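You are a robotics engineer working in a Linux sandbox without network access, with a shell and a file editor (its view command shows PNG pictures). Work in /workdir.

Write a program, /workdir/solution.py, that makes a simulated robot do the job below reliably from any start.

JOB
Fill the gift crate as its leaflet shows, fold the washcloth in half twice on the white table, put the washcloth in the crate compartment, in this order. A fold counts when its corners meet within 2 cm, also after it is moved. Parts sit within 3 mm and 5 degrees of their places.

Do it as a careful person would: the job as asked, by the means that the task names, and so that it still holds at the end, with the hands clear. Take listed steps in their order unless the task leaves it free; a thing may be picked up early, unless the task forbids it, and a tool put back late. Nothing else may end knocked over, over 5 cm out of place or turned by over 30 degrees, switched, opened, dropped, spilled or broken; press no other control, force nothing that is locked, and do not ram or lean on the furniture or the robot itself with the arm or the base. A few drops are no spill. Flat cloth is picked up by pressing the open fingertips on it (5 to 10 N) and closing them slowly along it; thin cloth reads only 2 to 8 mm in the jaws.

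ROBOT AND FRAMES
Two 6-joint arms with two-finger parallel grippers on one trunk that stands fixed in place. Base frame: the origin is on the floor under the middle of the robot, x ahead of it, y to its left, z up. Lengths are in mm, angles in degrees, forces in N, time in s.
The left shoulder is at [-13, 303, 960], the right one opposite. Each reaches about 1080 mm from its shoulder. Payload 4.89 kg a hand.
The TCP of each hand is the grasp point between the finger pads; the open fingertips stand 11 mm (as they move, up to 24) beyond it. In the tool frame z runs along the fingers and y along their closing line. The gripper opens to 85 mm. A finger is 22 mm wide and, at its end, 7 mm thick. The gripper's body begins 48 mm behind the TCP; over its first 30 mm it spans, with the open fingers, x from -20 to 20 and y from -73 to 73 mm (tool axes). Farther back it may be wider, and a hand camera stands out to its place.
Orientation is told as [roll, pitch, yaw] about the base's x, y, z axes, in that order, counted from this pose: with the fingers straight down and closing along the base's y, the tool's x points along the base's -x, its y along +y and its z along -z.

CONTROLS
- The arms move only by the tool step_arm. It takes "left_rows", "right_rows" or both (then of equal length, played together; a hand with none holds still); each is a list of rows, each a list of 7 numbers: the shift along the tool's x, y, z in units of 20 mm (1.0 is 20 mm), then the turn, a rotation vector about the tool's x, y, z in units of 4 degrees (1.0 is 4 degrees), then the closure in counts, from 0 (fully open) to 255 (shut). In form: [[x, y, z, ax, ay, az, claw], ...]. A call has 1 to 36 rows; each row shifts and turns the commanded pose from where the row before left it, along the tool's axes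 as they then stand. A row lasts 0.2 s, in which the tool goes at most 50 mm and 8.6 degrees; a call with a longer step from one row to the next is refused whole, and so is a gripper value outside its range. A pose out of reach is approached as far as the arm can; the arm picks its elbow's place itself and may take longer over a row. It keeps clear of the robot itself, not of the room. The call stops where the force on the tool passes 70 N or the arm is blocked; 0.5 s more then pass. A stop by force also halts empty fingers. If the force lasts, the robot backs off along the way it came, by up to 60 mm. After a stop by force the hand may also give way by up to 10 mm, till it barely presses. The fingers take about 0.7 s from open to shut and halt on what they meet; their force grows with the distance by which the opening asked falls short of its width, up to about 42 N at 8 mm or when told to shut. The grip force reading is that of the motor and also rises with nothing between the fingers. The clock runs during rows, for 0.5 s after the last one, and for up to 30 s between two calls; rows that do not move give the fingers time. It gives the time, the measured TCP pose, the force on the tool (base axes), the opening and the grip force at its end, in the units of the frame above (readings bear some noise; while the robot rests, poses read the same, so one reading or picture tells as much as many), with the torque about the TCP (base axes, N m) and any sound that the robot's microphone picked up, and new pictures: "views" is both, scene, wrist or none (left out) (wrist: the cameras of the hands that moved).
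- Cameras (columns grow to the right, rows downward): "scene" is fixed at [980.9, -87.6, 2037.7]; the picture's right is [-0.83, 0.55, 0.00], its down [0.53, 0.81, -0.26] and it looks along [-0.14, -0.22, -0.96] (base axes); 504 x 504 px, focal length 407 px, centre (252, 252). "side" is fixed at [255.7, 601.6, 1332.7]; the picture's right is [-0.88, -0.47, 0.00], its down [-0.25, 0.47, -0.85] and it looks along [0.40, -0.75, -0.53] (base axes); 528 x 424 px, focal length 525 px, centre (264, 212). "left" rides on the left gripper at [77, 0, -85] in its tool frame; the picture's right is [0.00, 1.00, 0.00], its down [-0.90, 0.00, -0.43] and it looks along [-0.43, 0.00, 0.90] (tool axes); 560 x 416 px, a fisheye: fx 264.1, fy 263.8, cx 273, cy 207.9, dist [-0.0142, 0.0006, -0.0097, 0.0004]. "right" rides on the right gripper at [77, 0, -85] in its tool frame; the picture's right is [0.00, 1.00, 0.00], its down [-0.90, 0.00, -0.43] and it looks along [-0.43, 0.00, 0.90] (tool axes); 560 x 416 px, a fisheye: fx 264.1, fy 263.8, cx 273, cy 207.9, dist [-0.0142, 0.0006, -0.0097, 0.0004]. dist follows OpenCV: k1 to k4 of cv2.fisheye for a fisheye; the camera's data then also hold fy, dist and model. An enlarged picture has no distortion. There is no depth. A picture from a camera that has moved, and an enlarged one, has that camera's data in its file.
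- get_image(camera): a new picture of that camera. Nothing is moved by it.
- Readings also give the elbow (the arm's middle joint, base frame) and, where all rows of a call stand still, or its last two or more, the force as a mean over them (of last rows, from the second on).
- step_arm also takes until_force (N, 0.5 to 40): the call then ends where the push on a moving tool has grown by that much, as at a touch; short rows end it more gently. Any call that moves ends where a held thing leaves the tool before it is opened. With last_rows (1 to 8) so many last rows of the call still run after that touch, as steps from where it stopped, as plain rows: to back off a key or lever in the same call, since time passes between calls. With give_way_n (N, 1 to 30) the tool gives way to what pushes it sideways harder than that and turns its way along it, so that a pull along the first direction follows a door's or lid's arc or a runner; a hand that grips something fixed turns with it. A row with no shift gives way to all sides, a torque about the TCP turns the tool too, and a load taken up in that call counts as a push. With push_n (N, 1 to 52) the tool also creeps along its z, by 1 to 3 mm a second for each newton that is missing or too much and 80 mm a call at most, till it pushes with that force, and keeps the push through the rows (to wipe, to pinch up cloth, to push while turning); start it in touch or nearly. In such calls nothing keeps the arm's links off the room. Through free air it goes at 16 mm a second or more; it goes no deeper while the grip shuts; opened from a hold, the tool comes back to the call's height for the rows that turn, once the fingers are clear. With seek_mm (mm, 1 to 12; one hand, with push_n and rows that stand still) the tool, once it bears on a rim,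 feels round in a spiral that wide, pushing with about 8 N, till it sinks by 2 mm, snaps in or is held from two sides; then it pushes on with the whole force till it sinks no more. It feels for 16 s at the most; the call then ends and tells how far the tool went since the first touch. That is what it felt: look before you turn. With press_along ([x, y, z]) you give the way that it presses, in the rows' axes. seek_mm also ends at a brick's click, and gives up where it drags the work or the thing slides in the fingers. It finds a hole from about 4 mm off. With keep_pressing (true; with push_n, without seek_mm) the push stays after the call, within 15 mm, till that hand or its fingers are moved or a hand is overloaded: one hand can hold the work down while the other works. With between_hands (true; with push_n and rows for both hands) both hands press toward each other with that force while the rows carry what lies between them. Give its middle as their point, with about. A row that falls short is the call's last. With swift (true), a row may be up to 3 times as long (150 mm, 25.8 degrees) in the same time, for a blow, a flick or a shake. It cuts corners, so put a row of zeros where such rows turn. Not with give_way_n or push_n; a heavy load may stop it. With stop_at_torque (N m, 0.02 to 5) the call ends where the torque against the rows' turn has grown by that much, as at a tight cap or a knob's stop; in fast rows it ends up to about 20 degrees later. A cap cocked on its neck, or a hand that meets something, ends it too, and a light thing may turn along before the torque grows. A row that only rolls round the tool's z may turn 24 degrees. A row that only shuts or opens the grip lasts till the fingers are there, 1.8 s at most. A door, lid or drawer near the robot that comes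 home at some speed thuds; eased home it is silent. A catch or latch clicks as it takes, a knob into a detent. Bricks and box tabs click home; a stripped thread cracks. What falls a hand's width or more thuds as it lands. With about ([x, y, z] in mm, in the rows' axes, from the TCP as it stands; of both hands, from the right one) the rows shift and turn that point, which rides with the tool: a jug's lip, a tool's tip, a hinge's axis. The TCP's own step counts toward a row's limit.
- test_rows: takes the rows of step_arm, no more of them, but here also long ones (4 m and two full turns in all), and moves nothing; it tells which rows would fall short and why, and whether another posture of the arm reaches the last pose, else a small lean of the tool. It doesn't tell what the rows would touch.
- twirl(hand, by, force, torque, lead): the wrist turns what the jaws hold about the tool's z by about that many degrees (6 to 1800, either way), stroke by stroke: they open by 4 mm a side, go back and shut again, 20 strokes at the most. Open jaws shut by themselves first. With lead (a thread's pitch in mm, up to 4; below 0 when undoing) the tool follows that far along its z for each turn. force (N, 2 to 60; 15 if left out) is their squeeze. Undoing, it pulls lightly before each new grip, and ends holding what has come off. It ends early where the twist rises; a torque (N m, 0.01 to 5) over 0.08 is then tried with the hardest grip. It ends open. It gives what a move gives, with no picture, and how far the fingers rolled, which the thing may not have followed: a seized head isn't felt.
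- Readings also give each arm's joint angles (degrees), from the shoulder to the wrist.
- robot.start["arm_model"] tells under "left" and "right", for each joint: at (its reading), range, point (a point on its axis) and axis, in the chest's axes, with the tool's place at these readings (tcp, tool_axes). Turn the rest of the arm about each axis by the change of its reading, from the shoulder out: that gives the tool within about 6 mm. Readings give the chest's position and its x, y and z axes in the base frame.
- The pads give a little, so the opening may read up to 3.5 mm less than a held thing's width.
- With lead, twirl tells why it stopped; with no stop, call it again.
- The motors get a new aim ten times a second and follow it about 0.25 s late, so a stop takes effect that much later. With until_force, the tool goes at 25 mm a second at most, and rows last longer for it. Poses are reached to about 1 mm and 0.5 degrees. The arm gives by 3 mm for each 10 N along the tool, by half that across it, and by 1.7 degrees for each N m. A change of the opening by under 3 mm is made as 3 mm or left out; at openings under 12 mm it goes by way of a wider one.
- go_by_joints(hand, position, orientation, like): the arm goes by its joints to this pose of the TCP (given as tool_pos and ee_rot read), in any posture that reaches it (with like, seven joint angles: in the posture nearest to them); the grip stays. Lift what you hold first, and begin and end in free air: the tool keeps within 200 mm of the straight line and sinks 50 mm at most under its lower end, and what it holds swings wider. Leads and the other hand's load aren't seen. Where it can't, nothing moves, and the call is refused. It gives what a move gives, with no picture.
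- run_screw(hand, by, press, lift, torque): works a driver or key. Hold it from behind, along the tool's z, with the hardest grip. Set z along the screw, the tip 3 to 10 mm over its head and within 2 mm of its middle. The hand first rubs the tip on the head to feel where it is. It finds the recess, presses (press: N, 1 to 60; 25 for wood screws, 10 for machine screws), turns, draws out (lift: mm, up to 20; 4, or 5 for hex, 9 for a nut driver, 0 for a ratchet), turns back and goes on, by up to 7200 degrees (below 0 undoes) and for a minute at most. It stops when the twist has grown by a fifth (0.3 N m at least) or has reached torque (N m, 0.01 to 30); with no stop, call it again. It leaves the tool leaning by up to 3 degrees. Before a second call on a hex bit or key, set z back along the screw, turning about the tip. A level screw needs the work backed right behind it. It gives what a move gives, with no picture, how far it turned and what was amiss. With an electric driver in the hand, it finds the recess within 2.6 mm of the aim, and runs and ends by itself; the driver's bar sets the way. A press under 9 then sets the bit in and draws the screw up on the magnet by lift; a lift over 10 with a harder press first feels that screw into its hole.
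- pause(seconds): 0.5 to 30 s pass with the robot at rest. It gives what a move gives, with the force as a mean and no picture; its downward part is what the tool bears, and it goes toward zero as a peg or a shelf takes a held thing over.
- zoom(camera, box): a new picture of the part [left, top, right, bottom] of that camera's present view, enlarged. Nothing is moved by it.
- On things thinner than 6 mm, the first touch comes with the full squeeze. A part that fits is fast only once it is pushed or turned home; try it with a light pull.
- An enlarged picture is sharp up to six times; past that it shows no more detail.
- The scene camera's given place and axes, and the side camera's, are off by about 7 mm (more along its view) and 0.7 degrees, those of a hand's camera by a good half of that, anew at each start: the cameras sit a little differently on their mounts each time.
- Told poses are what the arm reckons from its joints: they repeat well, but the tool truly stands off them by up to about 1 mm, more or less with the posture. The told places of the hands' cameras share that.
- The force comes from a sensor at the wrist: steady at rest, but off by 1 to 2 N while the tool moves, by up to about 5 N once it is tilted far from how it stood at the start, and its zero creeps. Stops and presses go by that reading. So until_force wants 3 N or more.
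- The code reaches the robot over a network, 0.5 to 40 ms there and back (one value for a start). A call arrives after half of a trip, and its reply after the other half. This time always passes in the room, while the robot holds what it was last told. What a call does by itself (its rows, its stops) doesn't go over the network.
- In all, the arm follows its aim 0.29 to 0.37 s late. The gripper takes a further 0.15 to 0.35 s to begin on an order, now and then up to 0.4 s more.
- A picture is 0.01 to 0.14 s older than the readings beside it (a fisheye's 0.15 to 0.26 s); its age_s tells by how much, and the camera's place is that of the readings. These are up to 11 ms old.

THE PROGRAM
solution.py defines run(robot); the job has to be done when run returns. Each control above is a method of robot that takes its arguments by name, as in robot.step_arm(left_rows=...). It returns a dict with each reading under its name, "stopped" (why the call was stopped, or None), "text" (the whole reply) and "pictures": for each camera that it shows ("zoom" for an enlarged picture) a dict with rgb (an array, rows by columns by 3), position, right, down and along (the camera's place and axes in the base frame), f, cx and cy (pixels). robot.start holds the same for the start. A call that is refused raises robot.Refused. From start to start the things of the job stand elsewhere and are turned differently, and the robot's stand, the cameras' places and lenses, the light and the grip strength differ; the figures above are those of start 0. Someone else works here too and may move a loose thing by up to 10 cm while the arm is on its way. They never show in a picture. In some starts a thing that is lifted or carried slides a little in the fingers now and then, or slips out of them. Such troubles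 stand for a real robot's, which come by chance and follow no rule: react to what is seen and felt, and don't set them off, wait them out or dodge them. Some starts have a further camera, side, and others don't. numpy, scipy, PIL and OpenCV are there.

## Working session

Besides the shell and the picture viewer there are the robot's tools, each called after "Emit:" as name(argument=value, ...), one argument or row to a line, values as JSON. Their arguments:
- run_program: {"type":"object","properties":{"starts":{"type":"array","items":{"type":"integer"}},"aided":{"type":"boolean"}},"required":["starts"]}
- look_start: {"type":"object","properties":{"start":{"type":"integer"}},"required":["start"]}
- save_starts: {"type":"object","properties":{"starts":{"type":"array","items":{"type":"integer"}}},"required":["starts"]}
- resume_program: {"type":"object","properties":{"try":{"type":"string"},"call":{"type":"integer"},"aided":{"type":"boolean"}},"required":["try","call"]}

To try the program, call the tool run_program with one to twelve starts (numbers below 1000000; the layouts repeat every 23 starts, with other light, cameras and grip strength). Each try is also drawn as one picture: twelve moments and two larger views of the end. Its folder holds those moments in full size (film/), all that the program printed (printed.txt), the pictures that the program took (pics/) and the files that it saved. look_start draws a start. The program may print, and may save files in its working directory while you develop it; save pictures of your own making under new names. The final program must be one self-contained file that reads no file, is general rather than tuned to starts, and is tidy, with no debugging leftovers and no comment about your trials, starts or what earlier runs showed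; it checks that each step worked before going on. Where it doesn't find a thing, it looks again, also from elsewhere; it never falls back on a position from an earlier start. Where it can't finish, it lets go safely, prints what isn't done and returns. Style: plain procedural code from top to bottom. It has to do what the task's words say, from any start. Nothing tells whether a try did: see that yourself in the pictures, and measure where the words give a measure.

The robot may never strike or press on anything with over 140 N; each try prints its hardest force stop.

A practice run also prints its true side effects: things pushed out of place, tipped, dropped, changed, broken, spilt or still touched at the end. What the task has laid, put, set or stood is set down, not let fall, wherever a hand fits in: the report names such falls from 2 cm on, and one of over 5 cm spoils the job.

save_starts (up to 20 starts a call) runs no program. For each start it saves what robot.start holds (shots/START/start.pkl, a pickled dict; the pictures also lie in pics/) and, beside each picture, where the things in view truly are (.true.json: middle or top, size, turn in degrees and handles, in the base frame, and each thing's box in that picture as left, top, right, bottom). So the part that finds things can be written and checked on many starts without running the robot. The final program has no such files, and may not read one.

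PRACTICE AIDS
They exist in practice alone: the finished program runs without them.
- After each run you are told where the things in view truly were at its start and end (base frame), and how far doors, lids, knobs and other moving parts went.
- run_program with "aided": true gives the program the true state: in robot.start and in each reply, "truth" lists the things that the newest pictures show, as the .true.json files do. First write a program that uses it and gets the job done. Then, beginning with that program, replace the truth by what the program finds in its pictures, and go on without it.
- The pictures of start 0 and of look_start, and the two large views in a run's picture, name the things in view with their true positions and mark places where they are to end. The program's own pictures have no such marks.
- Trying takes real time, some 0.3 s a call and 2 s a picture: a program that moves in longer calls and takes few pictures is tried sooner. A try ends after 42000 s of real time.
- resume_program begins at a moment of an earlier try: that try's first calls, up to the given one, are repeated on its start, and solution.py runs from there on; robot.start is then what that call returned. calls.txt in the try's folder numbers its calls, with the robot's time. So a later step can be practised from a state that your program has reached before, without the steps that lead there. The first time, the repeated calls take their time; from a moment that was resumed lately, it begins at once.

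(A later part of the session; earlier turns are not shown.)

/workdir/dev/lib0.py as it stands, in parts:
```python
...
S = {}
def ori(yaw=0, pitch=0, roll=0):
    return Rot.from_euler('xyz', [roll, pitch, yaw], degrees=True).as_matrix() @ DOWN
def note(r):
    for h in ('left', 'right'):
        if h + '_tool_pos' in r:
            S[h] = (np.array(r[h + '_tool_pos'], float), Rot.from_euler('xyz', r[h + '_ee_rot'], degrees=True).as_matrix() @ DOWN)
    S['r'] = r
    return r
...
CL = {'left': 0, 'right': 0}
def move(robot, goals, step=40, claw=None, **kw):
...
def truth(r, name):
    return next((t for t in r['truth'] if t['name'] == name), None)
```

```bash
cd /workdir; d=$(ls -d runs/* | tail -1); echo $d; cat $d/printed.txt; ls $d/pics
```

```text
runs/003_start0
2.7 right aim [ 760. -560.  900.] at [760.3, -559.8, 900.1] [0.0, 0.1, 0.0] F [-0.6, 0.3, 0.5] w 85.3 None n 10 real 7.4
clock: 2.7
left_tool_pos: [558.3, -47.4, 1076.0]
left_ee_rot: [0.0, 0.1, 0.0]
left_force: [0.1, 0.3, -0.3]
left_moment: [-0.03, 0.02, 0.0]
left_grip_width: 85.3
left_grip_force: 0.1
left_joint angles: [31.9, 25.0, 0.0, 69.0, 93.9, 90.0, 31.9]
left_elbow: [209.0, 318.9, 1344.9]
right_tool_pos: [760.3, -559.8, 900.1]
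right_ee_rot: [0.0, 0.1, 0.0]
right_force: [-0.6, 0.3, 0.5]
right_moment: [-0.01, -0.09, -0.01]
right_grip_width: 85.3
right_grip_force: 0.1
right_joint angles: [-22.1, 35.4, 0.0, 79.4, 114.6, 90.1, -22.1]
right_elbow: [291.0, -506.0, 1307.1]
right joints allow a turn about the tool's z of: [190.0, -150.0]
chest position: [0.1, 0.2, 960.0]
chest axes: [[1.0, 0.0001, 0.0], [-0.0001, 1.0, -0.0001], [0.0, 0.0001, 1.0]]
1.38 times; it has an f, cx and cy of its own
{'position': array([ 684.7, -559.7,  984.5]), 'right': array([ 4.e-04,  1.e+00, -9.e-04]), 'down': array([9.036e-01, 1.000e-04, 4.284e-01]), 'along': array([ 4.284e-01, -9.000e-04, -9.036e-01]), 'f': 364.5, 'cx': 261.0, 'cy': 130.2, 'age_s': 0.194}
4.4 right aim [ 860. -560.  900.] at [859.7, -560.2, 900.6] [0.0, -25.1, -0.1] F [-0.9, 1.4, -0.6] w 85.3 None n 4 real 4.8
7.5 right aim [ 860. -560.  900.] at [860.3, -559.9, 898.8] [-0.1, 0.1, 90.1] F [0.1, 0.3, 0.0] w 85.3 None n 12 real 6.9
10.2 right aim [ 860. -560.  900.] at [861.3, -559.3, 900.6] [0.5, 0.0, 156.3] F [-0.4, 0.5, -0.5] w 85.3 None n 12 real 6.9
clock: 10.2
left_tool_pos: [558.3, -47.7, 1075.8]
left_ee_rot: [0.0, 0.1, 0.0]
left_force: [0.5, 0.1, -0.4]
left_moment: [-0.01, 0.08, 0.01]
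left_grip_width: 85.3
left_grip_force: 0.0
left_joint angles: [31.9, 25.0, 0.0, 69.0, 93.9, 90.0, 31.9]
left_elbow: [209.0, 318.9, 1344.9]
right_tool_pos: [861.3, -559.3, 900.6]
right_ee_rot: [0.5, 0.0, 156.3]
right_force: [-0.4, 0.5, -0.5]
right_moment: [-0.05, -0.06, -0.01]
right_grip_width: 85.3
right_grip_force: 0.0
right_joint angles: [-19.2, 49.3, 0.0, 54.6, 103.8, 90.5, -175.5]
right_elbow: [367.1, -519.0, 1237.0]
right hand out of reach, approached as far as the arm can: row 10 (row 10: joint 6 at its end (1 is at the shoulder); short by 1.0 mm and 7.0 degrees)
right joints allow a turn about the tool's z of: [350.0, 0.0]
chest position: [0.1, 0.1, 960.0]
chest axes: [[1.0, 0.0, 0.0], [0.0, 1.0, 0.0], [0.0, 0.0, 1.0]]
{'stopped': None, 'text': 'right hand would fall short: row 1 (row 1: joint 3, 6 at its end (1 is at the shoulder); short by 102.0 mm and 1.0 degrees; no clear posture reaches the last pose from here)', 'right hand would fall short': 'row 1 (row 1: joint 3, 6 at its end (1 is at the shoulder); short by 102.0 mm and 1.0 degrees; no clear posture reaches the last pose from here)', 'truth': [{'name': 'bamboo soap dish', 'centre': [684.0, -185.0, 750.0], 'size': [90.0, 56.0, 20.0], 'yaw': 104.0, 'tilt': 0, 'foot_top_z': [740.0, 760.0]}, {'name': 'honey soap', 'centre': [850.0, -731.0, 752.0], 'size': [72.0, 45.0, 25.0], 'yaw': -32.0, 'tilt': 0, 'foot_top_z': [740.0, 765.0]}, {'name': 'bath salts jar', 'centre': [703.0, -341.0, 768.0], 'size': [42.0, 42.0, 56.0], 'yaw': 4.0, 'tilt': 0, 'foot_top_z': [740.0, 796.0]}, {'name': 'pink bath tablet', 'centre': [732.0, -722.0, 752.0], 'size': [48.0, 48.0, 24.0], 'yaw': -116.0, 'tilt': 0, 'foot_top_z': [740.0, 764.0]}, {'name': 'bath oil vial', 'centre': [708.0, -474.0, 772.0], 'size': [26.0, 26.0, 64.0], 'yaw':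 135.0, 'tilt': 0, 'foot_top_z': [740.0, 804.0]}, {'name': 'washcloth', 'centre': [859.0, -31.0, 758.0], 'corners': [[956.0, -85.0, 743.0], [871.0, 104.0, 743.0], [727.0, -36.0, 743.0], [870.0, -112.0, 759.0]], 'top_z': 800.0, 'own_corners': [[918.0, 10.0, 743.0], [956.0, -85.0, 743.0], [727.0, -36.0, 743.0], [871.0, 104.0, 743.0]], 'lies_open': 0.36}, {'name': 'white table', 'top': [980.0, -272.0, 740.0], 'size': [1024.0, 700.0], 'yaw': -90.0}, {'name': 'crate compartment', 'top': [875.0, -388.0, 746.0], 'size': [189.0, 188.0], 'yaw': -90.0}, {'name': 'gift crate', 'centre': [875.0, -467.0, 757.0], 'size': [360.0, 200.0, 34.0], 'yaw': -90.0, 'tilt': 0, 'foot_top_z': [740.0, 774.0]}, {'name': 'gift set leaflet', 'centre': [1169.0, -301.0, 873.0], 'size': [420.0, 193.0, 265.0], 'yaw': -84.0, 'tilt': 0, 'foot_top_z': [740.0, 1005.0]}], 'pictures': {}}
50 11.6 68.3 0.0
100 12.8 52.4 0.1
150 14.1 35.4 0.1
200 15.3 18.4 0.0
230 16.6 8.5 0.1
255 17.9 0.0 33.6
0 19.8 84.7 0.0
11.781005382537842
000_left.json
000_left.png
000_right.json
000_right.png
000_scene.json
000_scene.png
000_side.json
000_side.png
001_right.json
001_right.png
002_zoom.json
002_zoom.png
003_right.json
003_right.png
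004_zoom.json
004_zoom.png
005_right.json
005_right.png
007_right.json
007_right.png
008_zoom.json
008_zoom.png
013_right.json
013_right.png
016_right.json
016_right.png
```

```bash
cd /workdir; cat > dev/mont.py <<'EOF'
#!/usr/bin/env python3
"""mont.py out cols size files..."""
import sys, cv2, numpy as np, os
out, cols, size = sys.argv[1], int(sys.argv[2]), int(sys.argv[3])
ims=[]
for f in sys.argv[4:]:
    im=cv2.imread(f)
    s=size/max(im.shape[:2]); im=cv2.resize(im,None,fx=s,fy=s,interpolation=cv2.INTER_AREA)
    cv2.putText(im,'/'.join(f.split('/')[-3::2])[-34:] if len(set(os.path.dirname(x) for x in sys.argv[4:]))>1 else os.path.basename(f),(3,12),0,0.42,(0,0,255),1)
    ims.append(im)
H=max(i.shape[0] for i in ims); W=max(i.shape[1] for i in ims)
ims=[np.pad(i,((0,H-i.shape[0]),(0,W-i.shape[1]),(0,0))) for i in ims]
while len(ims)%cols: ims.append(ims[0]*0)
cv2.imwrite(out,np.vstack([np.hstack(ims[i:i+cols]) for i in range(0,len(ims),cols)]))
EOF
chmod +x dev/mont.py; d=runs/003_start0/pics; dev/mont.py pics/a.png 3 560 $d/001_right.png $d/002_zoom.png $d/003_right.png $d/004_zoom.png $d/005_right.png $d/007_right.png $d/008_zoom.png $d/013_right.png $d/016_right.png
```

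```text
(no output)
```

View /workdir/pics/a.png

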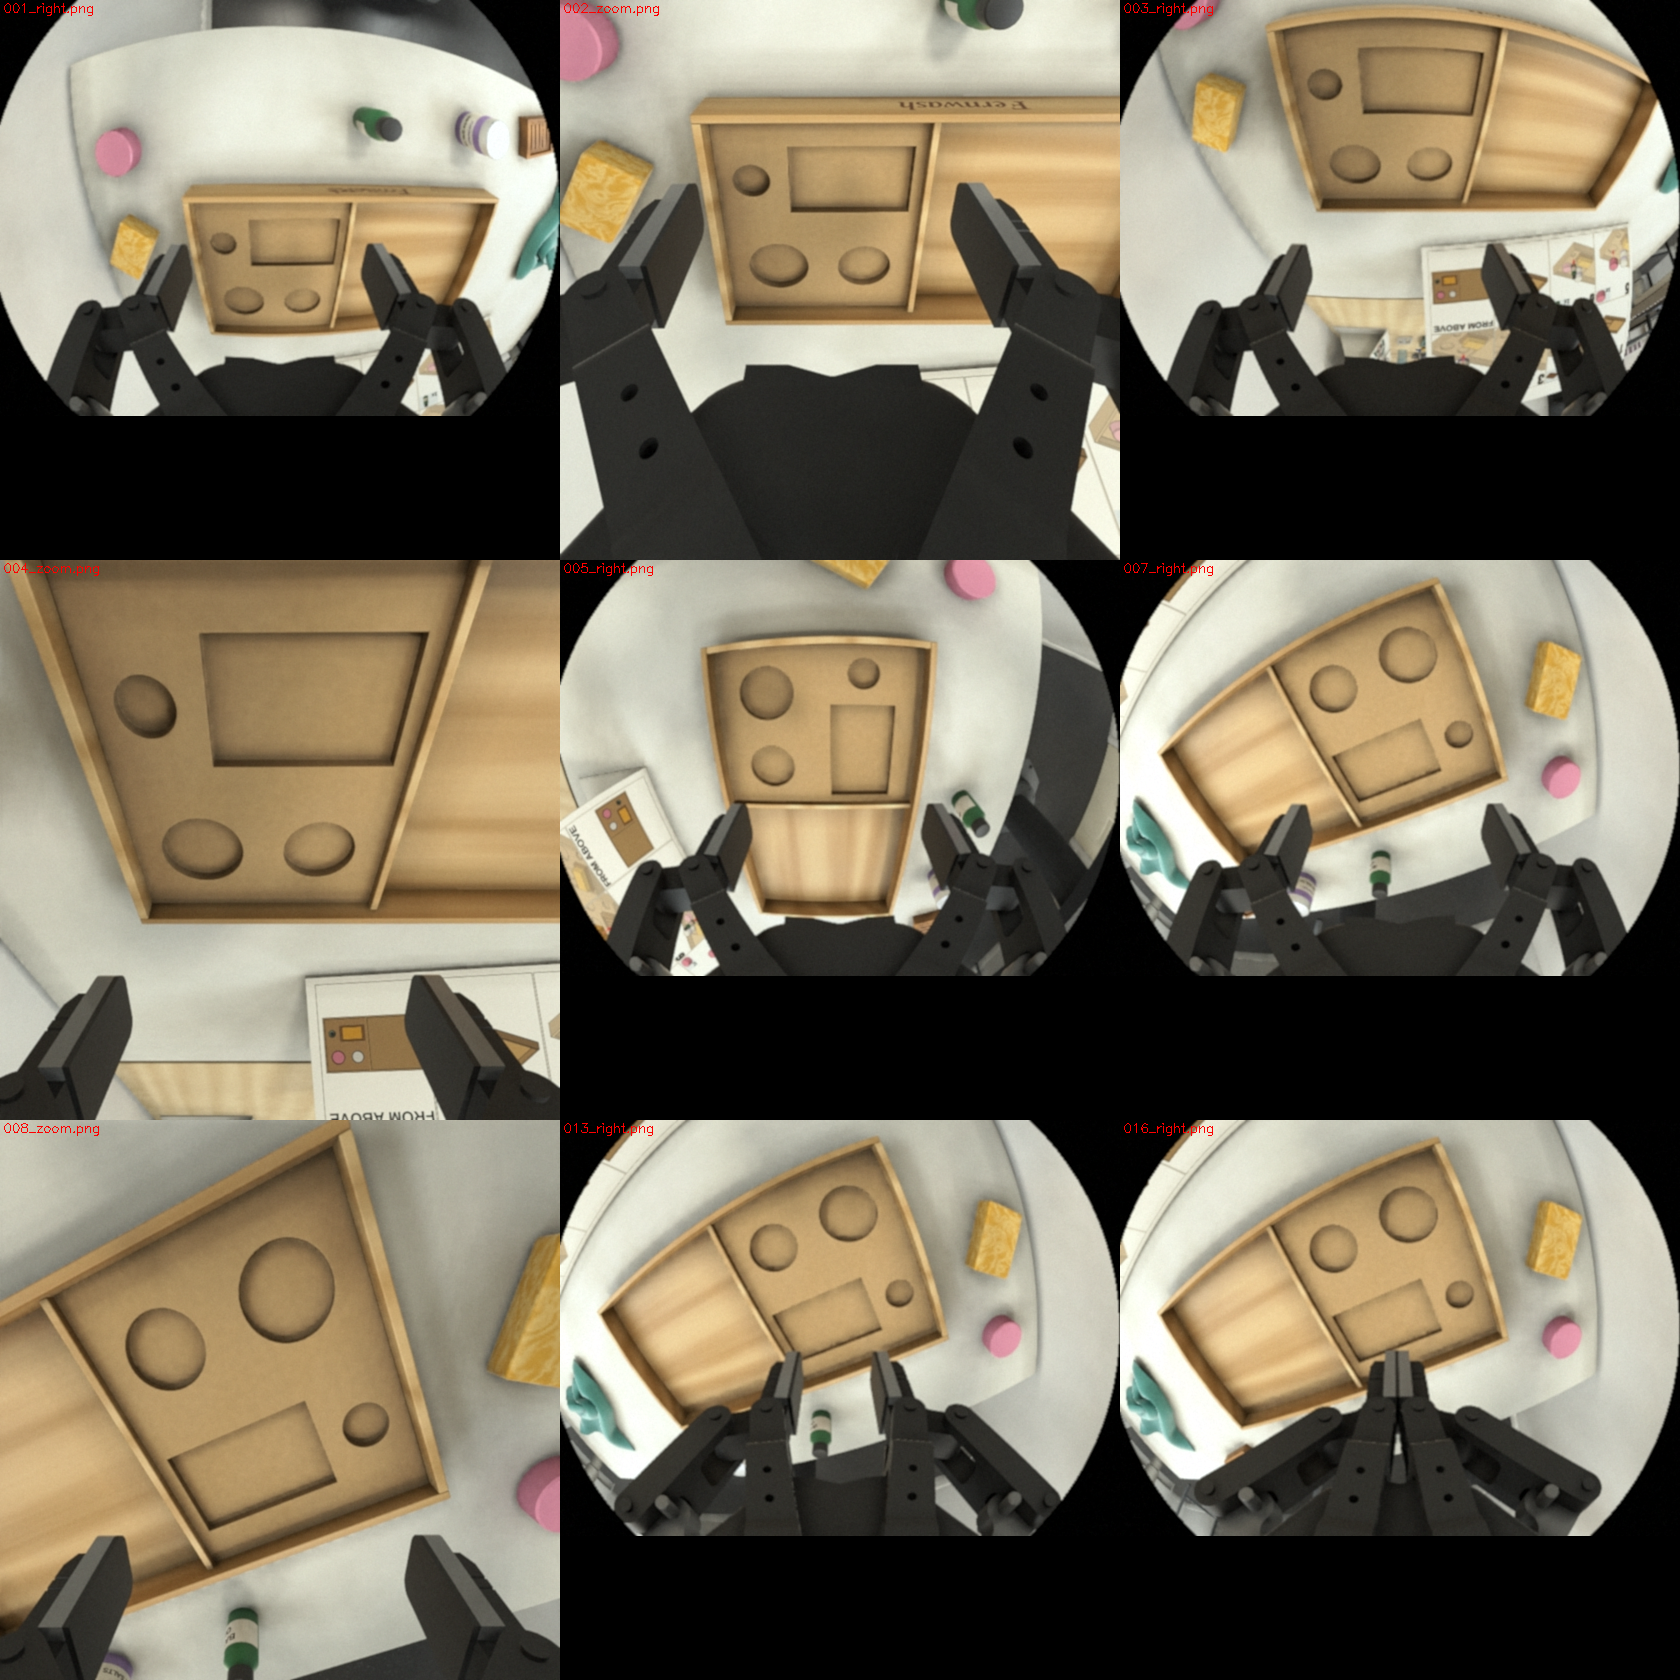

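```bash
cd /workdir/dev; cat >> lib0.py <<'EOF'
def proj(c, P):
    d = np.asarray(P, float) - c['position']
    x, y, z = d @ c['right'], d @ c['down'], d @ c['along']
    if 'dist' in c:
        r = np.hypot(x, y) + 1e-9; t = np.arctan2(r, z); k = c['dist']
        s = t * (1 + k[0] * t**2 + k[1] * t**4 + k[2] * t**6 + k[3] * t**8) / r
        return np.stack([c['cx'] + c['f'] * x * s, c['cy'] + c['fy'] * y * s], -1)
    return np.stack([c['cx'] + c['f'] * x / z, c['cy'] + c['f'] * y / z], -1)
def zoom_at(robot, cam, P, rad):
    c = robot.start['pictures'][cam]
    u = proj(c, P); h = rad * c['f'] / np.linalg.norm(np.array(P) - c['position'])
    H, W = c['rgb'].shape[:2]
    box = [int(max(0, u[0] - h)), int(max(0, u[1] - h)), int(min(W, u[0] + h)), int(min(H, u[1] + h))]
    return robot.zoom(camera=cam, box=box)
EOF
cat > e2.py <<'EOF'
def run(robot):
    note(robot.start)
    t = truth(robot.start, 'washcloth')
    zoom_at(robot, 'scene', t['centre'], 170)
    c = truth(robot.start, 'crate compartment')['top']
    zoom_at(robot, 'scene', np.array(c) + [0, -170, 0], 130)
    zoom_at(robot, 'scene', np.array(c) + [-50, -100, 0], 380)
    r = robot.pause(seconds=3)
    print([t for t in r['truth'] if 'leaflet' in t['name']])
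EOF
cat lib0.py e2.py > ../solution.py
```

```text
(no output)
```

Emit:
run_program(
  starts=[0,1,2,3,4,5],
  aided=true,
)

```text
start 0: the program ran to its end; ended at 4 s after 4 calls; force stops 0; side effects: none; picture: runs/004_start0/film.png
truly, at the start (base frame, mm): bamboo soap dish middle [684.0, -185.0, 750.0], turned 104.0 degrees; honey soap middle [850.0, -731.0, 752.0], turned -32.0 degrees; bath salts jar middle [703.0, -341.0, 768.0], turned 4.0 degrees; pink bath tablet middle [732.0, -722.0, 752.0], turned -116.0 degrees; bath oil vial middle [708.0, -474.0, 772.0], turned 135.0 degrees; washcloth middle [859.0, -31.0, 758.0], its own corners [[918.0, 10.0, 743.0], [956.0, -85.0, 743.0], [727.0, -36.0, 743.0], [871.0, 104.0, 743.0]], 36% lying open; white table top [980.0, -272.0, 740.0], turned -90.0 degrees; crate compartment top [875.0, -388.0, 746.0], turned -90.0 degrees
truly, at the end (base frame, mm): bamboo soap dish middle [684.0, -185.0, 750.0], turned 104.0 degrees; honey soap middle [850.0, -731.0, 752.0], turned -32.0 degrees; bath salts jar middle [703.0, -341.0, 768.0], turned 4.0 degrees; pink bath tablet middle [732.0, -722.0, 752.0], turned -116.0 degrees; bath oil vial middle [708.0, -474.0, 772.0], turned 135.0 degrees; washcloth middle [859.0, -31.0, 758.0], its own corners [[918.0, 10.0, 743.0], [956.0, -85.0, 743.0], [727.0, -36.0, 743.0], [871.0, 104.0, 743.0]], 36% lying open; white table top [980.0, -272.0, 740.0], turned -90.0 degrees; crate compartment top [875.0, -388.0, 746.0], turned -90.0 degrees
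[]

start 1: the program ran to its end; ended at 4 s after 4 calls; force stops 0; side effects: none; picture: runs/004_start1/film.png
truly, at the start (base frame, mm): bamboo soap dish middle [736.0, -215.0, 750.0], turned -86.0 degrees; honey soap middle [703.0, -386.0, 752.0], turned -83.0 degrees; bath salts jar middle [862.0, -731.0, 768.0], turned 65.0 degrees; pink bath tablet middle [744.0, -728.0, 752.0], turned 180.0 degrees; bath oil vial middle [688.0, -492.0, 772.0], turned 118.0 degrees; washcloth middle [779.0, 17.0, 756.0], its own corners [[854.0, 31.0, 745.0], [850.0, -79.0, 743.0], [650.0, 73.0, 743.0], [846.0, 132.0, 744.0]], 39% lying open; white table top [980.0, -272.0, 740.0], turned -90.0 degrees; crate compartment top [875.0, -388.0, 746.0], turned -90.0 degrees; gift crate middle [875.0, -467.0, 757.0], turned -90.0 degrees
truly, at the end (base frame, mm): bamboo soap dish middle [736.0, -215.0, 750.0], turned -86.0 degrees; honey soap middle [703.0, -386.0, 752.0], turned -83.0 degrees; bath salts jar middle [862.0, -731.0, 768.0], turned 65.0 degrees; pink bath tablet middle [744.0, -728.0, 752.0], turned 180.0 degrees; bath oil vial middle [688.0, -492.0, 772.0], turned 118.0 degrees; washcloth middle [779.0, 17.0, 756.0], its own corners [[854.0, 31.0, 745.0], [850.0, -79.0, 743.0], [650.0, 73.0, 743.0], [846.0, 132.0, 744.0]], 39% lying open; white table top [980.0, -272.0, 740.0], turned -90.0 degrees; crate compartment top [875.0, -388.0, 746.0], turned -90.0 degrees; gift crate middle [875.0, -467.0, 757.0], turned -90.0 degrees
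[]

start 2: the program ran to its end; ended at 4 s after 4 calls; force stops 0; side effects: none; picture: runs/004_start2/film.png
truly, at the start (base frame, mm): bamboo soap dish middle [779.0, -6.0, 750.0], turned 65.0 degrees; honey soap middle [695.0, -178.0, 752.0], turned -125.0 degrees; bath salts jar middle [666.0, -364.0, 768.0], turned 46.0 degrees; pink bath tablet middle [660.0, -442.0, 752.0], turned -105.0 degrees; bath oil vial middle [741.0, -456.0, 772.0], turned 100.0 degrees; washcloth middle [834.0, 189.0, 758.0], its own corners [[918.0, 191.0, 750.0], [907.0, 99.0, 743.0], [715.0, 239.0, 743.0], [897.0, 303.0, 744.0]], 35% lying open; white table top [980.0, -72.0, 740.0], turned -90.0 degrees; crate compartment top [875.0, -188.0, 746.0], turned -90.0 degrees
truly, at the end (base frame, mm): bamboo soap dish middle [779.0, -6.0, 750.0], turned 65.0 degrees; honey soap middle [695.0, -178.0, 752.0], turned -125.0 degrees; bath salts jar middle [666.0, -364.0, 768.0], turned 46.0 degrees; pink bath tablet middle [660.0, -442.0, 752.0], turned -105.0 degrees; bath oil vial middle [741.0, -456.0, 772.0], turned 100.0 degrees; washcloth middle [834.0, 189.0, 758.0], its own corners [[918.0, 191.0, 750.0], [907.0, 99.0, 743.0], [715.0, 239.0, 743.0], [897.0, 303.0, 744.0]], 35% lying open; white table top [980.0, -72.0, 740.0], turned -90.0 degrees; crate compartment top [875.0, -188.0, 746.0], turned -90.0 degrees
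[]

start 3: the program ran to its end; ended at 4 s after 4 calls; force stops 0; side effects: none; picture: runs/004_start3/film.png
truly, at the start (base frame, mm): bamboo soap dish middle [696.0, -9.0, 750.0], turned -51.0 degrees; honey soap middle [706.0, -205.0, 752.0], turned 1.0 degrees; bath salts jar middle [701.0, -285.0, 768.0], turned -41.0 degrees; pink bath tablet middle [784.0, -518.0, 752.0], turned -50.0 degrees; bath oil vial middle [723.0, -437.0, 772.0], turned 60.0 degrees; washcloth middle [840.0, 161.0, 756.0], its own corners [[928.0, 139.0, 743.0], [894.0, 48.0, 743.0], [711.0, 232.0, 743.0], [927.0, 267.0, 743.0]], 43% lying open; white table top [980.0, -72.0, 740.0], turned -90.0 degrees; crate compartment top [875.0, -188.0, 746.0], turned -90.0 degrees; gift crate middle [875.0, -267.0, 757.0], turned -90.0 degrees
truly, at the end (base frame, mm): bamboo soap dish middle [696.0, -9.0, 750.0], turned -51.0 degrees; honey soap middle [706.0, -205.0, 752.0], turned 1.0 degrees; bath salts jar middle [701.0, -285.0, 768.0], turned -41.0 degrees; pink bath tablet middle [784.0, -518.0, 752.0], turned -50.0 degrees; bath oil vial middle [723.0, -437.0, 772.0], turned 60.0 degrees; washcloth middle [840.0, 161.0, 756.0], its own corners [[928.0, 139.0, 743.0], [894.0, 48.0, 743.0], [711.0, 232.0, 743.0], [927.0, 267.0, 743.0]], 43% lying open; white table top [980.0, -72.0, 740.0], turned -90.0 degrees; crate compartment top [875.0, -188.0, 746.0], turned -90.0 degrees; gift crate middle [875.0, -267.0, 757.0], turned -90.0 degrees
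[]

start 4: the program ran to its end; ended at 4 s after 4 calls; force stops 0; side effects: none; picture: runs/004_start4/film.png
truly, at the start (base frame, mm): bamboo soap dish middle [666.0, 27.0, 750.0], turned 88.0 degrees; honey soap middle [707.0, -218.0, 752.0], turned 119.0 degrees; bath salts jar middle [694.0, -532.0, 768.0], turned -173.0 degrees; pink bath tablet middle [710.0, -446.0, 752.0], turned -163.0 degrees; bath oil vial middle [657.0, -352.0, 772.0], turned -169.0 degrees; washcloth middle [802.0, 160.0, 758.0], its own corners [[859.0, 180.0, 743.0], [884.0, 75.0, 743.0], [663.0, 187.0, 744.0], [857.0, 279.0, 744.0]], 40% lying open; white table top [980.0, -72.0, 740.0], turned -90.0 degrees; crate compartment top [875.0, -188.0, 746.0], turned -90.0 degrees; gift crate middle [875.0, -267.0, 757.0], turned -90.0 degrees
truly, at the end (base frame, mm): bamboo soap dish middle [666.0, 27.0, 750.0], turned 88.0 degrees; honey soap middle [707.0, -218.0, 752.0], turned 119.0 degrees; bath salts jar middle [694.0, -532.0, 768.0], turned -173.0 degrees; pink bath tablet middle [710.0, -446.0, 752.0], turned -163.0 degrees; bath oil vial middle [657.0, -352.0, 772.0], turned -169.0 degrees; washcloth middle [802.0, 160.0, 758.0], its own corners [[859.0, 180.0, 743.0], [884.0, 75.0, 743.0], [663.0, 187.0, 744.0], [857.0, 279.0, 744.0]], 40% lying open; white table top [980.0, -72.0, 740.0], turned -90.0 degrees; crate compartment top [875.0, -188.0, 746.0], turned -90.0 degrees; gift crate middle [875.0, -267.0, 757.0], turned -90.0 degrees
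[]

start 5: the program ran to its end; ended at 4 s after 4 calls; force stops 0; side effects: none; picture: runs/004_start5/film.png
truly, at the start (base frame, mm): bamboo soap dish middle [764.0, -178.0, 750.0], turned -118.0 degrees; honey soap middle [771.0, -320.0, 752.0], turned -83.0 degrees; bath salts jar middle [773.0, -431.0, 768.0], turned 150.0 degrees; pink bath tablet middle [834.0, -576.0, 752.0], turned -141.0 degrees; bath oil vial middle [705.0, -284.0, 772.0], turned 5.0 degrees; washcloth middle [844.0, 84.0, 757.0], its own corners [[926.0, 101.0, 743.0], [926.0, -1.0, 743.0], [718.0, 132.0, 743.0], [895.0, 196.0, 744.0]], 36% lying open; white table top [1030.0, -122.0, 740.0], turned -90.0 degrees; crate compartment top [925.0, -238.0, 746.0], turned -90.0 degrees; gift crate middle [925.0, -317.0, 757.0], turned -90.0 degrees
truly, at the end (base frame, mm): bamboo soap dish middle [764.0, -178.0, 750.0], turned -118.0 degrees; honey soap middle [771.0, -320.0, 752.0], turned -83.0 degrees; bath salts jar middle [773.0, -431.0, 768.0], turned 150.0 degrees; pink bath tablet middle [834.0, -576.0, 752.0], turned -141.0 degrees; bath oil vial middle [705.0, -284.0, 772.0], turned 5.0 degrees; washcloth middle [844.0, 84.0, 757.0], its own corners [[926.0, 101.0, 743.0], [926.0, -1.0, 743.0], [718.0, 132.0, 743.0], [895.0, 196.0, 744.0]], 36% lying open; white table top [1030.0, -122.0, 740.0], turned -90.0 degrees; crate compartment top [925.0, -238.0, 746.0], turned -90.0 degrees; gift crate middle [925.0, -317.0, 757.0], turned -90.0 degrees
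[]
```

```bash
cd /workdir; ls -la --time-style=full-iso runs
```

```text
total 40
drwxr-xr-x 10 agent agent 4096 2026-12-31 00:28:31.842187099 +0000 .
drwxr-xr-x  7 agent agent 4096 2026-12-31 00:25:42.374179951 +0000 ..
drwxr-xr-x  4 agent agent 4096 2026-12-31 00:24:10.802176088 +0000 002_start0
drwxr-xr-x  4 agent agent 4096 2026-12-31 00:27:21.130184116 +0000 003_start0
drwxr-xr-x  4 agent agent 4096 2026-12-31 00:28:54.122188038 +0000 004_start0
drwxr-xr-x  4 agent agent 4096 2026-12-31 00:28:53.090187995 +0000 004_start1
drwxr-xr-x  4 agent agent 4096 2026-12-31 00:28:51.146187913 +0000 004_start2
drwxr-xr-x  4 agent agent 4096 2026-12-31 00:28:53.522188013 +0000 004_start3
drwxr-xr-x  4 agent agent 4096 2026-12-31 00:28:50.162187871 +0000 004_start4
drwxr-xr-x  4 agent agent 4096 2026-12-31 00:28:53.806188025 +0000 004_start5
```

```bash
cd /workdir; cat > dev/vis.py <<'EOF'
import json, numpy as np, cv2
def load(path):
    path=path.replace('.png','').replace('.json','')
    c=json.load(open(path+'.json'))
    for k in ('position','right','down','along'): c[k]=np.array(c[k],float)
    c['rgb']=cv2.imread(path+'.png')[...,::-1].copy()
    return c
def proj(c, P):
    d = np.asarray(P, float) - c['position']
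    x, y, z = d @ c['right'], d @ c['down'], d @ c['along']
    if 'dist' in c:
        r = np.hypot(x, y) + 1e-9; t = np.arctan2(r, z); k = c['dist']
        s = t * (1 + k[0] * t**2 + k[1] * t**4 + k[2] * t**6 + k[3] * t**8) / r
        return np.stack([c['cx'] + c['f'] * x * s, c['cy'] + c['fy'] * y * s], -1)
    return np.stack([c['cx'] + c['f'] * x / z, c['cy'] + c['f'] * y / z], -1)
def ortho(c, ctr, half, z, res=1.0):
    """x up, y left"""
    g=np.arange(half,-half,-res)
    X,Y=np.meshgrid(ctr[0]+g,ctr[1]+g,indexing='ij')
    u=proj(c,np.stack([X,Y,X*0+z],-1)).astype(np.float32)
    return cv2.remap(c['rgb'],u[...,0],u[...,1],cv2.INTER_LINEAR)
def opix(p,ctr,half,res=1.0): return (int((ctr[1]+half-p[1])/res), int((ctr[0]+half-p[0])/res))
def grid(ims,cols,out):
    ims=list(ims)
    H=max(i.shape[0] for i in ims); W=max(i.shape[1] for i in ims)
    ims=[np.pad(i,((0,H-i.shape[0]),(0,W-i.shape[1]),(0,0))) for i in ims]
    while len(ims)%cols: ims.append(ims[0]*0)
    cv2.imwrite(out,np.vstack([np.hstack(ims[i:i+cols]) for i in range(0,len(ims),cols)])[...,::-1])
EOF
cat > /tmp/a.py <<'EOF'
import sys; sys.path.insert(0,'dev')
from vis import *
ims=[]
for s in range(6):
    c=load(f'runs/004_start{s}/pics/001_zoom')
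    t=[t for t in json.load(open(f'shots/{s}/pics/000_scene.true.json'))['things'] if t['name']=='washcloth'][0]
    im=ortho(c,t['centre'],160,745,0.62)
    for i,p in enumerate(t['own_corners']): cv2.putText(im,str(i),opix(p,t['centre'],160,0.62),0,0.6,(255,0,0),2)
    ims.append(im)
grid(ims,3,'pics/a.png')
EOF
python3 /tmp/a.py
```

```text
(no output)
```

View /workdir/pics/a.png

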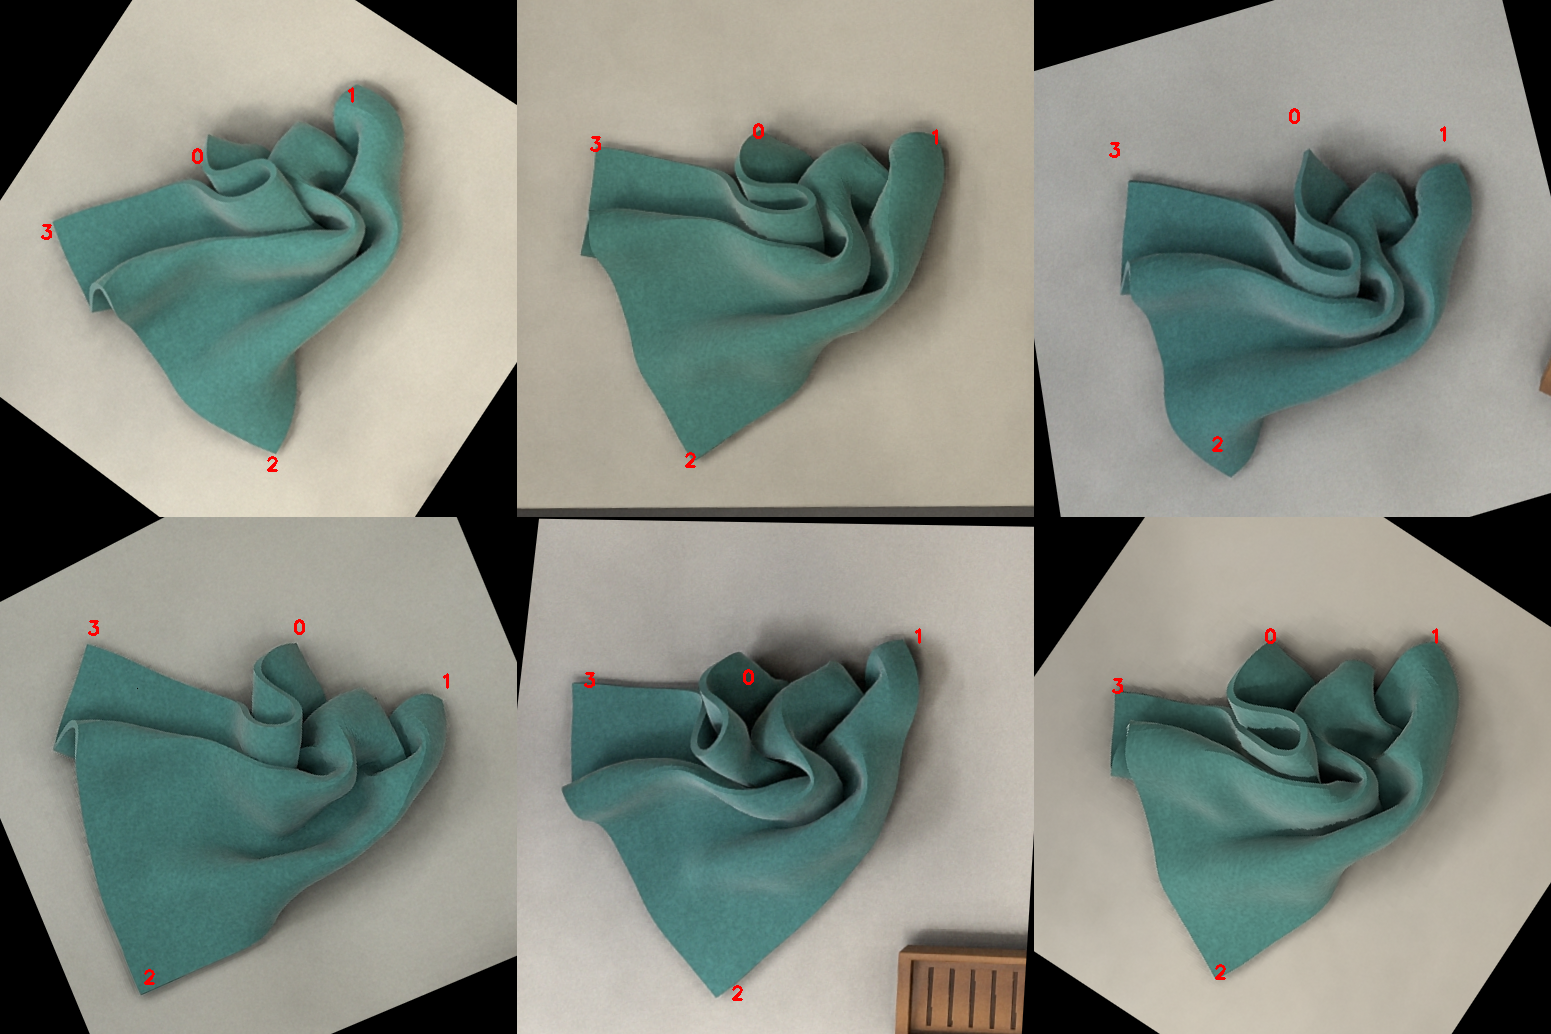

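```bash
cd /workdir/dev; cat >> lib0.py <<'EOF'
import os, re
def unit(v):
    v = np.asarray(v, float); return v / np.linalg.norm(v)
def counts(w): return float(np.clip((85.0 - w) / 85.0 * 255, 0, 255))
def tip(w):
    return float(np.interp(w, [0, 20, 40, 60, 85], [24, 23.6, 22, 18.5, 11]))
def ortho(c, ctr, half, z, res=1.0):
    g = np.arange(-half, half, res)
    X, Y = np.meshgrid(ctr[0] + g, ctr[1] + g)
    u = proj(c, np.stack([X, Y, X * 0 + z], -1)).astype(np.float32)
    return cv2.remap(c['rgb'], u[..., 0], u[..., 1], cv2.INTER_LINEAR)
def outline(c, ctr, half=250):
    im = cv2.GaussianBlur(ortho(c, ctr, half, 743).astype(np.float32), (0, 0), 1)
    m = ((im[..., 1] + im[..., 2]) / 2 > 1.3 * im[..., 0] + 3).astype(np.uint8)
    k = max(cv2.findContours(m, cv2.RETR_EXTERNAL, cv2.CHAIN_APPROX_NONE)[0], key=cv2.contourArea)
    return k[:, 0] + np.array(ctr[:2]) - half
def corner_dirs(k, p):
    d = np.linalg.norm(k - p[:2], axis=1)
    n = len(k); i = np.arange(n)
    a, b = k[(i + 25) % n] - k, k[(i - 25) % n] - k
    ang = np.einsum('ij,ij->i', a, b) / np.linalg.norm(a, axis=1) / np.linalg.norm(b, axis=1)
    j = np.argmax(np.where(d < 35, ang, -9))
    return k[j], unit(k[(j + 35) % n] - k[(j + 5) % n]), unit(k[(j - 35) % n] - k[(j - 5) % n])
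BASE = {'left': np.array([60., 420, 960]), 'right': np.array([60., -420, 960])}
def stretch(h, p, R):
    s = -1 if h == 'left' else 1
    w = np.array(p) - 242 * R[:, 2] - BASE[h]
    a = np.arctan2(w[1], w[0]) - s * np.arcsin(134 / np.hypot(w[0], w[1]))
    n = np.array([-np.sin(a), np.cos(a), 0])
    return np.linalg.norm(w - s * 134 * n - 100 * unit(np.cross(R[:, 2], n)))
def tool(yaw, tilt=0):
    return Rot.from_euler('z', yaw, degrees=True).as_matrix() @ ori(0, -tilt)
def yaw_of(d, near=0):
    y = np.degrees(np.arctan2(d[1], d[0])) - 90
    return (y - near + 90) % 180 - 90 + near
def reach_tilt(h, p, yaw):
    for t in sorted(range(-45, 46, 3), key=abs):
        R = tool(yaw, t)
        if stretch(h, np.array(p) - 24 * R[:, 2], R) < 795: return t
    return 0
def look(robot, P, rad=250, cams=('scene', 'side')):
    for c in cams:
        if c in robot.start['pictures']:
            c0 = CAM.setdefault(c, robot.start['pictures'][c])
            r = zoom_at(robot, c, P, rad)
    t = truth(r, 'washcloth')
    if t: print('   cloth', np.array(t['own_corners']).astype(int).tolist(), 'open', t['lies_open'], 'top', t['top_z'], {k: v for k, v in t.items() if k not in ('name', 'centre', 'corners', 'top_z', 'own_corners', 'lies_open')})
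    return r
CAM = {}
def pinch(robot, h, p, yaw, tilt, w=36, force=7, rows=10):
    R = tool(yaw, tilt); lift = 11 * np.sin(np.radians(abs(tilt)))
    P = np.array([p[0], p[1], 746 + lift]) - tip(w) * R[:, 2]
    move(robot, {h: (P + [0, 0, 60], R)}, claw=counts(w))
    move(robot, {h: (P + [0, 0, 6], R)})
    r = move(robot, {h: (P - [0, 0, 10], R)}, step=2, until_force=4)
    cl = [counts(w)] * 2 + list(np.linspace(counts(w), 255, rows)) + [255] * 3
    r = note(robot.step_arm(**{h + '_rows': [[0, 0, 0, 0, 0, 0, float(c)] for c in cl]}, push_n=force, press_along=[float(v) for v in R.T @ [0, 0, -1.0]], views='wrist'))
    CL[h] = 255
    print('pinched', h, r['clock'], r[h + '_tool_pos'], r[h + '_force'], r[h + '_grip_width'], r[h + '_grip_force'], r['stopped'])
    return r
EOF
cat > e3.py <<'EOF'
def run(robot):
    print(os.getcwd())
    note(robot.start)
    t = truth(robot.start, 'washcloth'); own = np.array(t['own_corners'])
    k = outline(zoom_at(robot, 'scene', t['centre'], 200)['pictures']['zoom'], t['centre'])
    for h, i, j, inset in (('left', 3, 2, 15), ('right', 2, 3, 25)):
        _, a, b = corner_dirs(k, own[i])
        if a @ (own[j] - own[i])[:2] < b @ (own[j] - own[i])[:2]: a, b = b, a
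        n = unit(b - a * (a @ b))
        p = own[i][:2] + a * 16 + n * inset
        yaw = yaw_of(n, -20 if h == 'left' else 20); tl = reach_tilt(h, [*p, 746], yaw)
        print(h, a, b, p, yaw, tl)
        pinch(robot, h, p, yaw, tl)
        move(robot, {h: (S[h][0] + [0, 0, 25], None)}, views='wrist')
        look(robot, own[i], 100)
    ctr = np.array([800, t['centre'][1], 900])
    move(robot, {h: (S[h][0] + [0, 0, 100], None) for h in S if h != 'r'}, step=20)
    look(robot, ctr - [0, 0, 70])
    y = min(ctr[1], 100)
    move(robot, {'left': ([760, y + 110, 1080], tool(-90)), 'right': ([760, y - 110, 1080], tool(90))}, step=20, views='wrist')
    look(robot, [760, y, 900])
    for d in (120, 130, 135):
        move(robot, {'left': ([760, y + d, 1080], tool(-90)), 'right': ([760, y - d, 1080], tool(90))}, step=3, until_force=4)
        look(robot, [760, y, 900], cams=('side',))
EOF
cat lib0.py e3.py > ../solution.py
```

```text
(no output)
```

Emit:
run_program(
  starts=[0],
  aided=true,
)

```text
start 0: the program ran to its end; ended at 35 s after 27 calls; force stops 0; side effects: washcloth is still touched; picture: runs/005_start0/film.png
truly, at the start (base frame, mm): bamboo soap dish middle [684.0, -185.0, 750.0], turned 104.0 degrees; honey soap middle [850.0, -731.0, 752.0], turned -32.0 degrees; bath salts jar middle [703.0, -341.0, 768.0], turned 4.0 degrees; pink bath tablet middle [732.0, -722.0, 752.0], turned -116.0 degrees; bath oil vial middle [708.0, -474.0, 772.0], turned 135.0 degrees; washcloth middle [859.0, -31.0, 758.0], its own corners [[918.0, 10.0, 743.0], [956.0, -85.0, 743.0], [727.0, -36.0, 743.0], [871.0, 104.0, 743.0]], 36% lying open; white table top [980.0, -272.0, 740.0], turned -90.0 degrees; crate compartment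 top [875.0, -388.0, 746.0], turned -90.0 degrees
truly, at the end (base frame, mm): bamboo soap dish middle [684.0, -185.0, 750.0], turned 104.0 degrees; honey soap middle [850.0, -731.0, 752.0], turned -32.0 degrees; bath salts jar middle [703.0, -341.0, 768.0], turned 4.0 degrees; pink bath tablet middle [732.0, -722.0, 752.0], turned -116.0 degrees; bath oil vial middle [708.0, -474.0, 772.0], turned 135.0 degrees; washcloth middle [762.0, -23.0, 953.0], its own corners [[820.0, 73.0, 822.0], [794.0, -152.0, 829.0], [752.0, -148.0, 1058.0], [759.0, 49.0, 1057.0]], 13% lying open; white table top [980.0, -272.0, 740.0], turned -90.0 degrees; crate compartment top [875.0, -388.0, 746.0], turned -90.0 degrees; batch card middle [790.0, 390.0, 890.0], turned -87.0 degrees
3] F [-0.1, 0.5, -0.4] w 4.1 None n 5 real 21.4
   cloth [[959, -24, 743], [874, -145, 743], [741, -49, 865], [876, 91, 863]] open 0.48 top 881.0 {}
31.5 left aim [ 760.   79. 1080.] at [758.3, 72.1, 1081.0] [-0.1, -0.8, -89.9] F [1.8, -18.6, -1.1] w 4.1 None n 14 real 37.9
31.5 right aim [ 760. -141. 1080.] at [759.7, -133.7, 1081.5] [-0.1, -1.2, 90.2] F [-1.8, 18.9, 0.7] w 3.7 None n 14 real 37.9
   cloth [[807, 77, 819], [820, -130, 830], [751, -151, 1057], [759, 54, 1057]] open 0.13 top 1071.0 {}
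32.7 left aim [ 760.   89. 1080.] at [758.0, 69.6, 1080.9] [-0.1, -0.8, -89.7] F [1.4, -9.1, 0.3] w 4.1 stopped in row 3 (left hand): the force on the tool changed by as much as was asked; the commanded pose now lies on the row's line, as far along as the tool got n 6 real 13.5
32.7 right aim [ 760. -151. 1080.] at [759.7, -131.5, 1082.3] [0.2, -1.1, 90.3] F [-1.0, 9.6, 0.1] w 3.7 stopped in row 3 (left hand): the force on the tool changed by as much as was asked; the commanded pose now lies on the row's line, as far along as the tool got n 6 real 13.5
   cloth [[826, 72, 823], [781, -156, 830], [751, -149, 1057], [759, 52, 1057]] open 0.14 top 1071.0 {}
33.9 left aim [ 760.   99. 1080.] at [757.8, 67.2, 1081.4] [0.0, 0.0, -90.2] F [1.3, -6.1, -0.1] w 4.1 stopped in row 3 (right hand): the force on the tool changed by as much as was asked; the commanded pose now lies on the row's line, as far along as the tool got n 10 real 13.1
33.9 right aim [ 760. -161. 1080.] at [759.7, -130.5, 1083.0] [0.0, -0.2, 90.4] F [-0.9, 6.8, 0.3] w 3.7 stopped in row 3 (right hand): the force on the tool changed by as much as was asked; the commanded pose now lies on the row's line, as far along as the tool got n 10 real 13.1
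   cloth [[822, 74, 823], [798, -152, 830], [752, -149, 1058], [759, 50, 1057]] open 0.14 top 1072.0 {}
35.1 left aim [ 760.  104. 1080.] at [758.3, 66.7, 1081.3] [0.0, 0.0, -90.2] F [1.7, -5.4, -0.7] w 4.1 stopped in row 3 (right hand): the force on the tool changed by as much as was asked; the commanded pose now lies on the row's line, as far along as the tool got n 13 real 13.5
35.1 right aim [ 760. -166. 1080.] at [760.0, -129.8, 1082.3] [0.1, 0.3, 90.4] F [-0.9, 5.7, 0.0] w 3.7 stopped in row 3 (right hand): the force on the tool changed by as much as was asked; the commanded pose now lies on the row's line, as far along as the tool got n 13 real 13.5
   cloth [[820, 72, 822], [794, -152, 829], [752, -148, 1058], [759, 49, 1057]] open 0.13 top 1072.0 {}
```

```bash
cd /workdir; d=$(ls -d runs/* | tail -1); head -c 2500 $d/printed.txt; dev/mont.py pics/a.png 5 380 $(ls $d/pics/*.png | tail -n +6)
```

```text
/workdir/runs/005_start0
left [-0.92847669 -0.37139068] [ 0.31622777 -0.9486833 ] [861.71523309  84.13059882] 21.801409486351815 0
2.9 left aim [861.7  84.1 828.3] at [861.8, 84.6, 828.8] [0.0, 0.1, 21.9] F [0.0, 0.8, 0.0] w 36.4 None n 11 real 6.1
4.0 left aim [861.7  84.1 774.3] at [860.9, 84.0, 773.8] [0.0, 0.0, 21.9] F [0.4, 0.1, 0.7] w 36.4 None n 2 real 2.8
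6.1 left aim [861.7  84.1 758.3] at [862.5, 84.3, 765.9] [-0.1, -0.1, 21.9] F [0.4, 0.5, 2.5] w 36.4 stopped in row 8 (left hand): the force on the tool changed by as much as was asked; the commanded pose now lies on the row's line, as far along as the tool got n 8 real 12.7
pinched left 10.5 [863.0, 83.6, 766.6] [0.7, -1.1, 6.7] 4.1 41.9 None
11.4 left aim [863.   83.6 791.6] at [861.7, 84.5, 787.5] [0.0, -0.1, 21.8] F [0.6, 0.2, -0.2] w 4.1 None n 1 real 8.2
   cloth [[923, 9, 743], [956, -87, 743], [724, -38, 743], [876, 91, 763]] open 0.37 top 800.0 {}
right [0.4472136  0.89442719] [ 0.96623494 -0.25766265] [756.5160973  -32.86950483] 63.434948822922024 0
16.2 right aim [756.5 -32.9 828.3] at [757.3, -35.0, 828.9] [-0.3, 0.0, 63.2] F [-0.5, 0.6, -0.1] w 36.0 None n 16 real 45.7
18.2 right aim [756.5 -32.9 774.3] at [756.5, -31.4, 774.3] [0.4, 0.0, 63.7] F [-0.7, 0.0, -0.1] w 36.0 None n 2 real 20.4
20.1 right aim [756.5 -32.9 758.3] at [756.2, -31.8, 767.6] [-0.1, -0.1, 63.4] F [0.1, 1.1, 2.3] w 36.0 stopped in row 7 (right hand): the force on the tool changed by as much as was asked; the commanded pose now lies on the row's line, as far along as the tool got n 9 real 21.2
pinched right 25.4 [756.3, -31.8, 768.7] [1.0, 0.0, 5.8] 4.4 41.6 None
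26.3 right aim [756.3 -31.8 793.7] at [756.7, -31.6, 790.6] [0.0, -0.1, 63.3] F [-0.2, 0.2, -0.6] w 4.1 None n 1 real 13.2
   cloth [[938, 3, 743], [950, -106, 743], [741, -49, 766], [876, 91, 763]] open 0.39 top 801.0 {}
28.0 left aim [861.7  84.5 887.6] at [862.0, 84.4, 887.3] [0.0, -0.1, 21.8] F [0.7, 0.5, 0.4] w 4.1 None n 5 real 21.4
28.0 right aim [756.7 -31.6 890.6] at [756.0, -32.0, 890.2] [0.0, 0.0, 63.3] F [-0.1, 0.5, -0.4] w 4.1 None n 5 real 21.4
   cloth [[959, -24, 743], [874, -145, 743], [741, -49, 865], [876, 91, 863]] open 0.48 top 881.0 {}
31.5 left aim [ 760.   79. 1080.] at [758.3, 72.1, 1081.0] [-0.1, -0.8, -89.9] F [1.8, -18.6, -1.1] w 4.1 None n 14 real 37.9
31.5 right aim [ 760. -141. 1080.] at [759.7, -133.7, 1081.5] [-0.1, -1.2, 90.2] F [-1.8, 18.9, 0.7] w 3.7 None n 14 real 37.9
   cloth [[807, 77, 819], [820, -130, 830], [751, 
```

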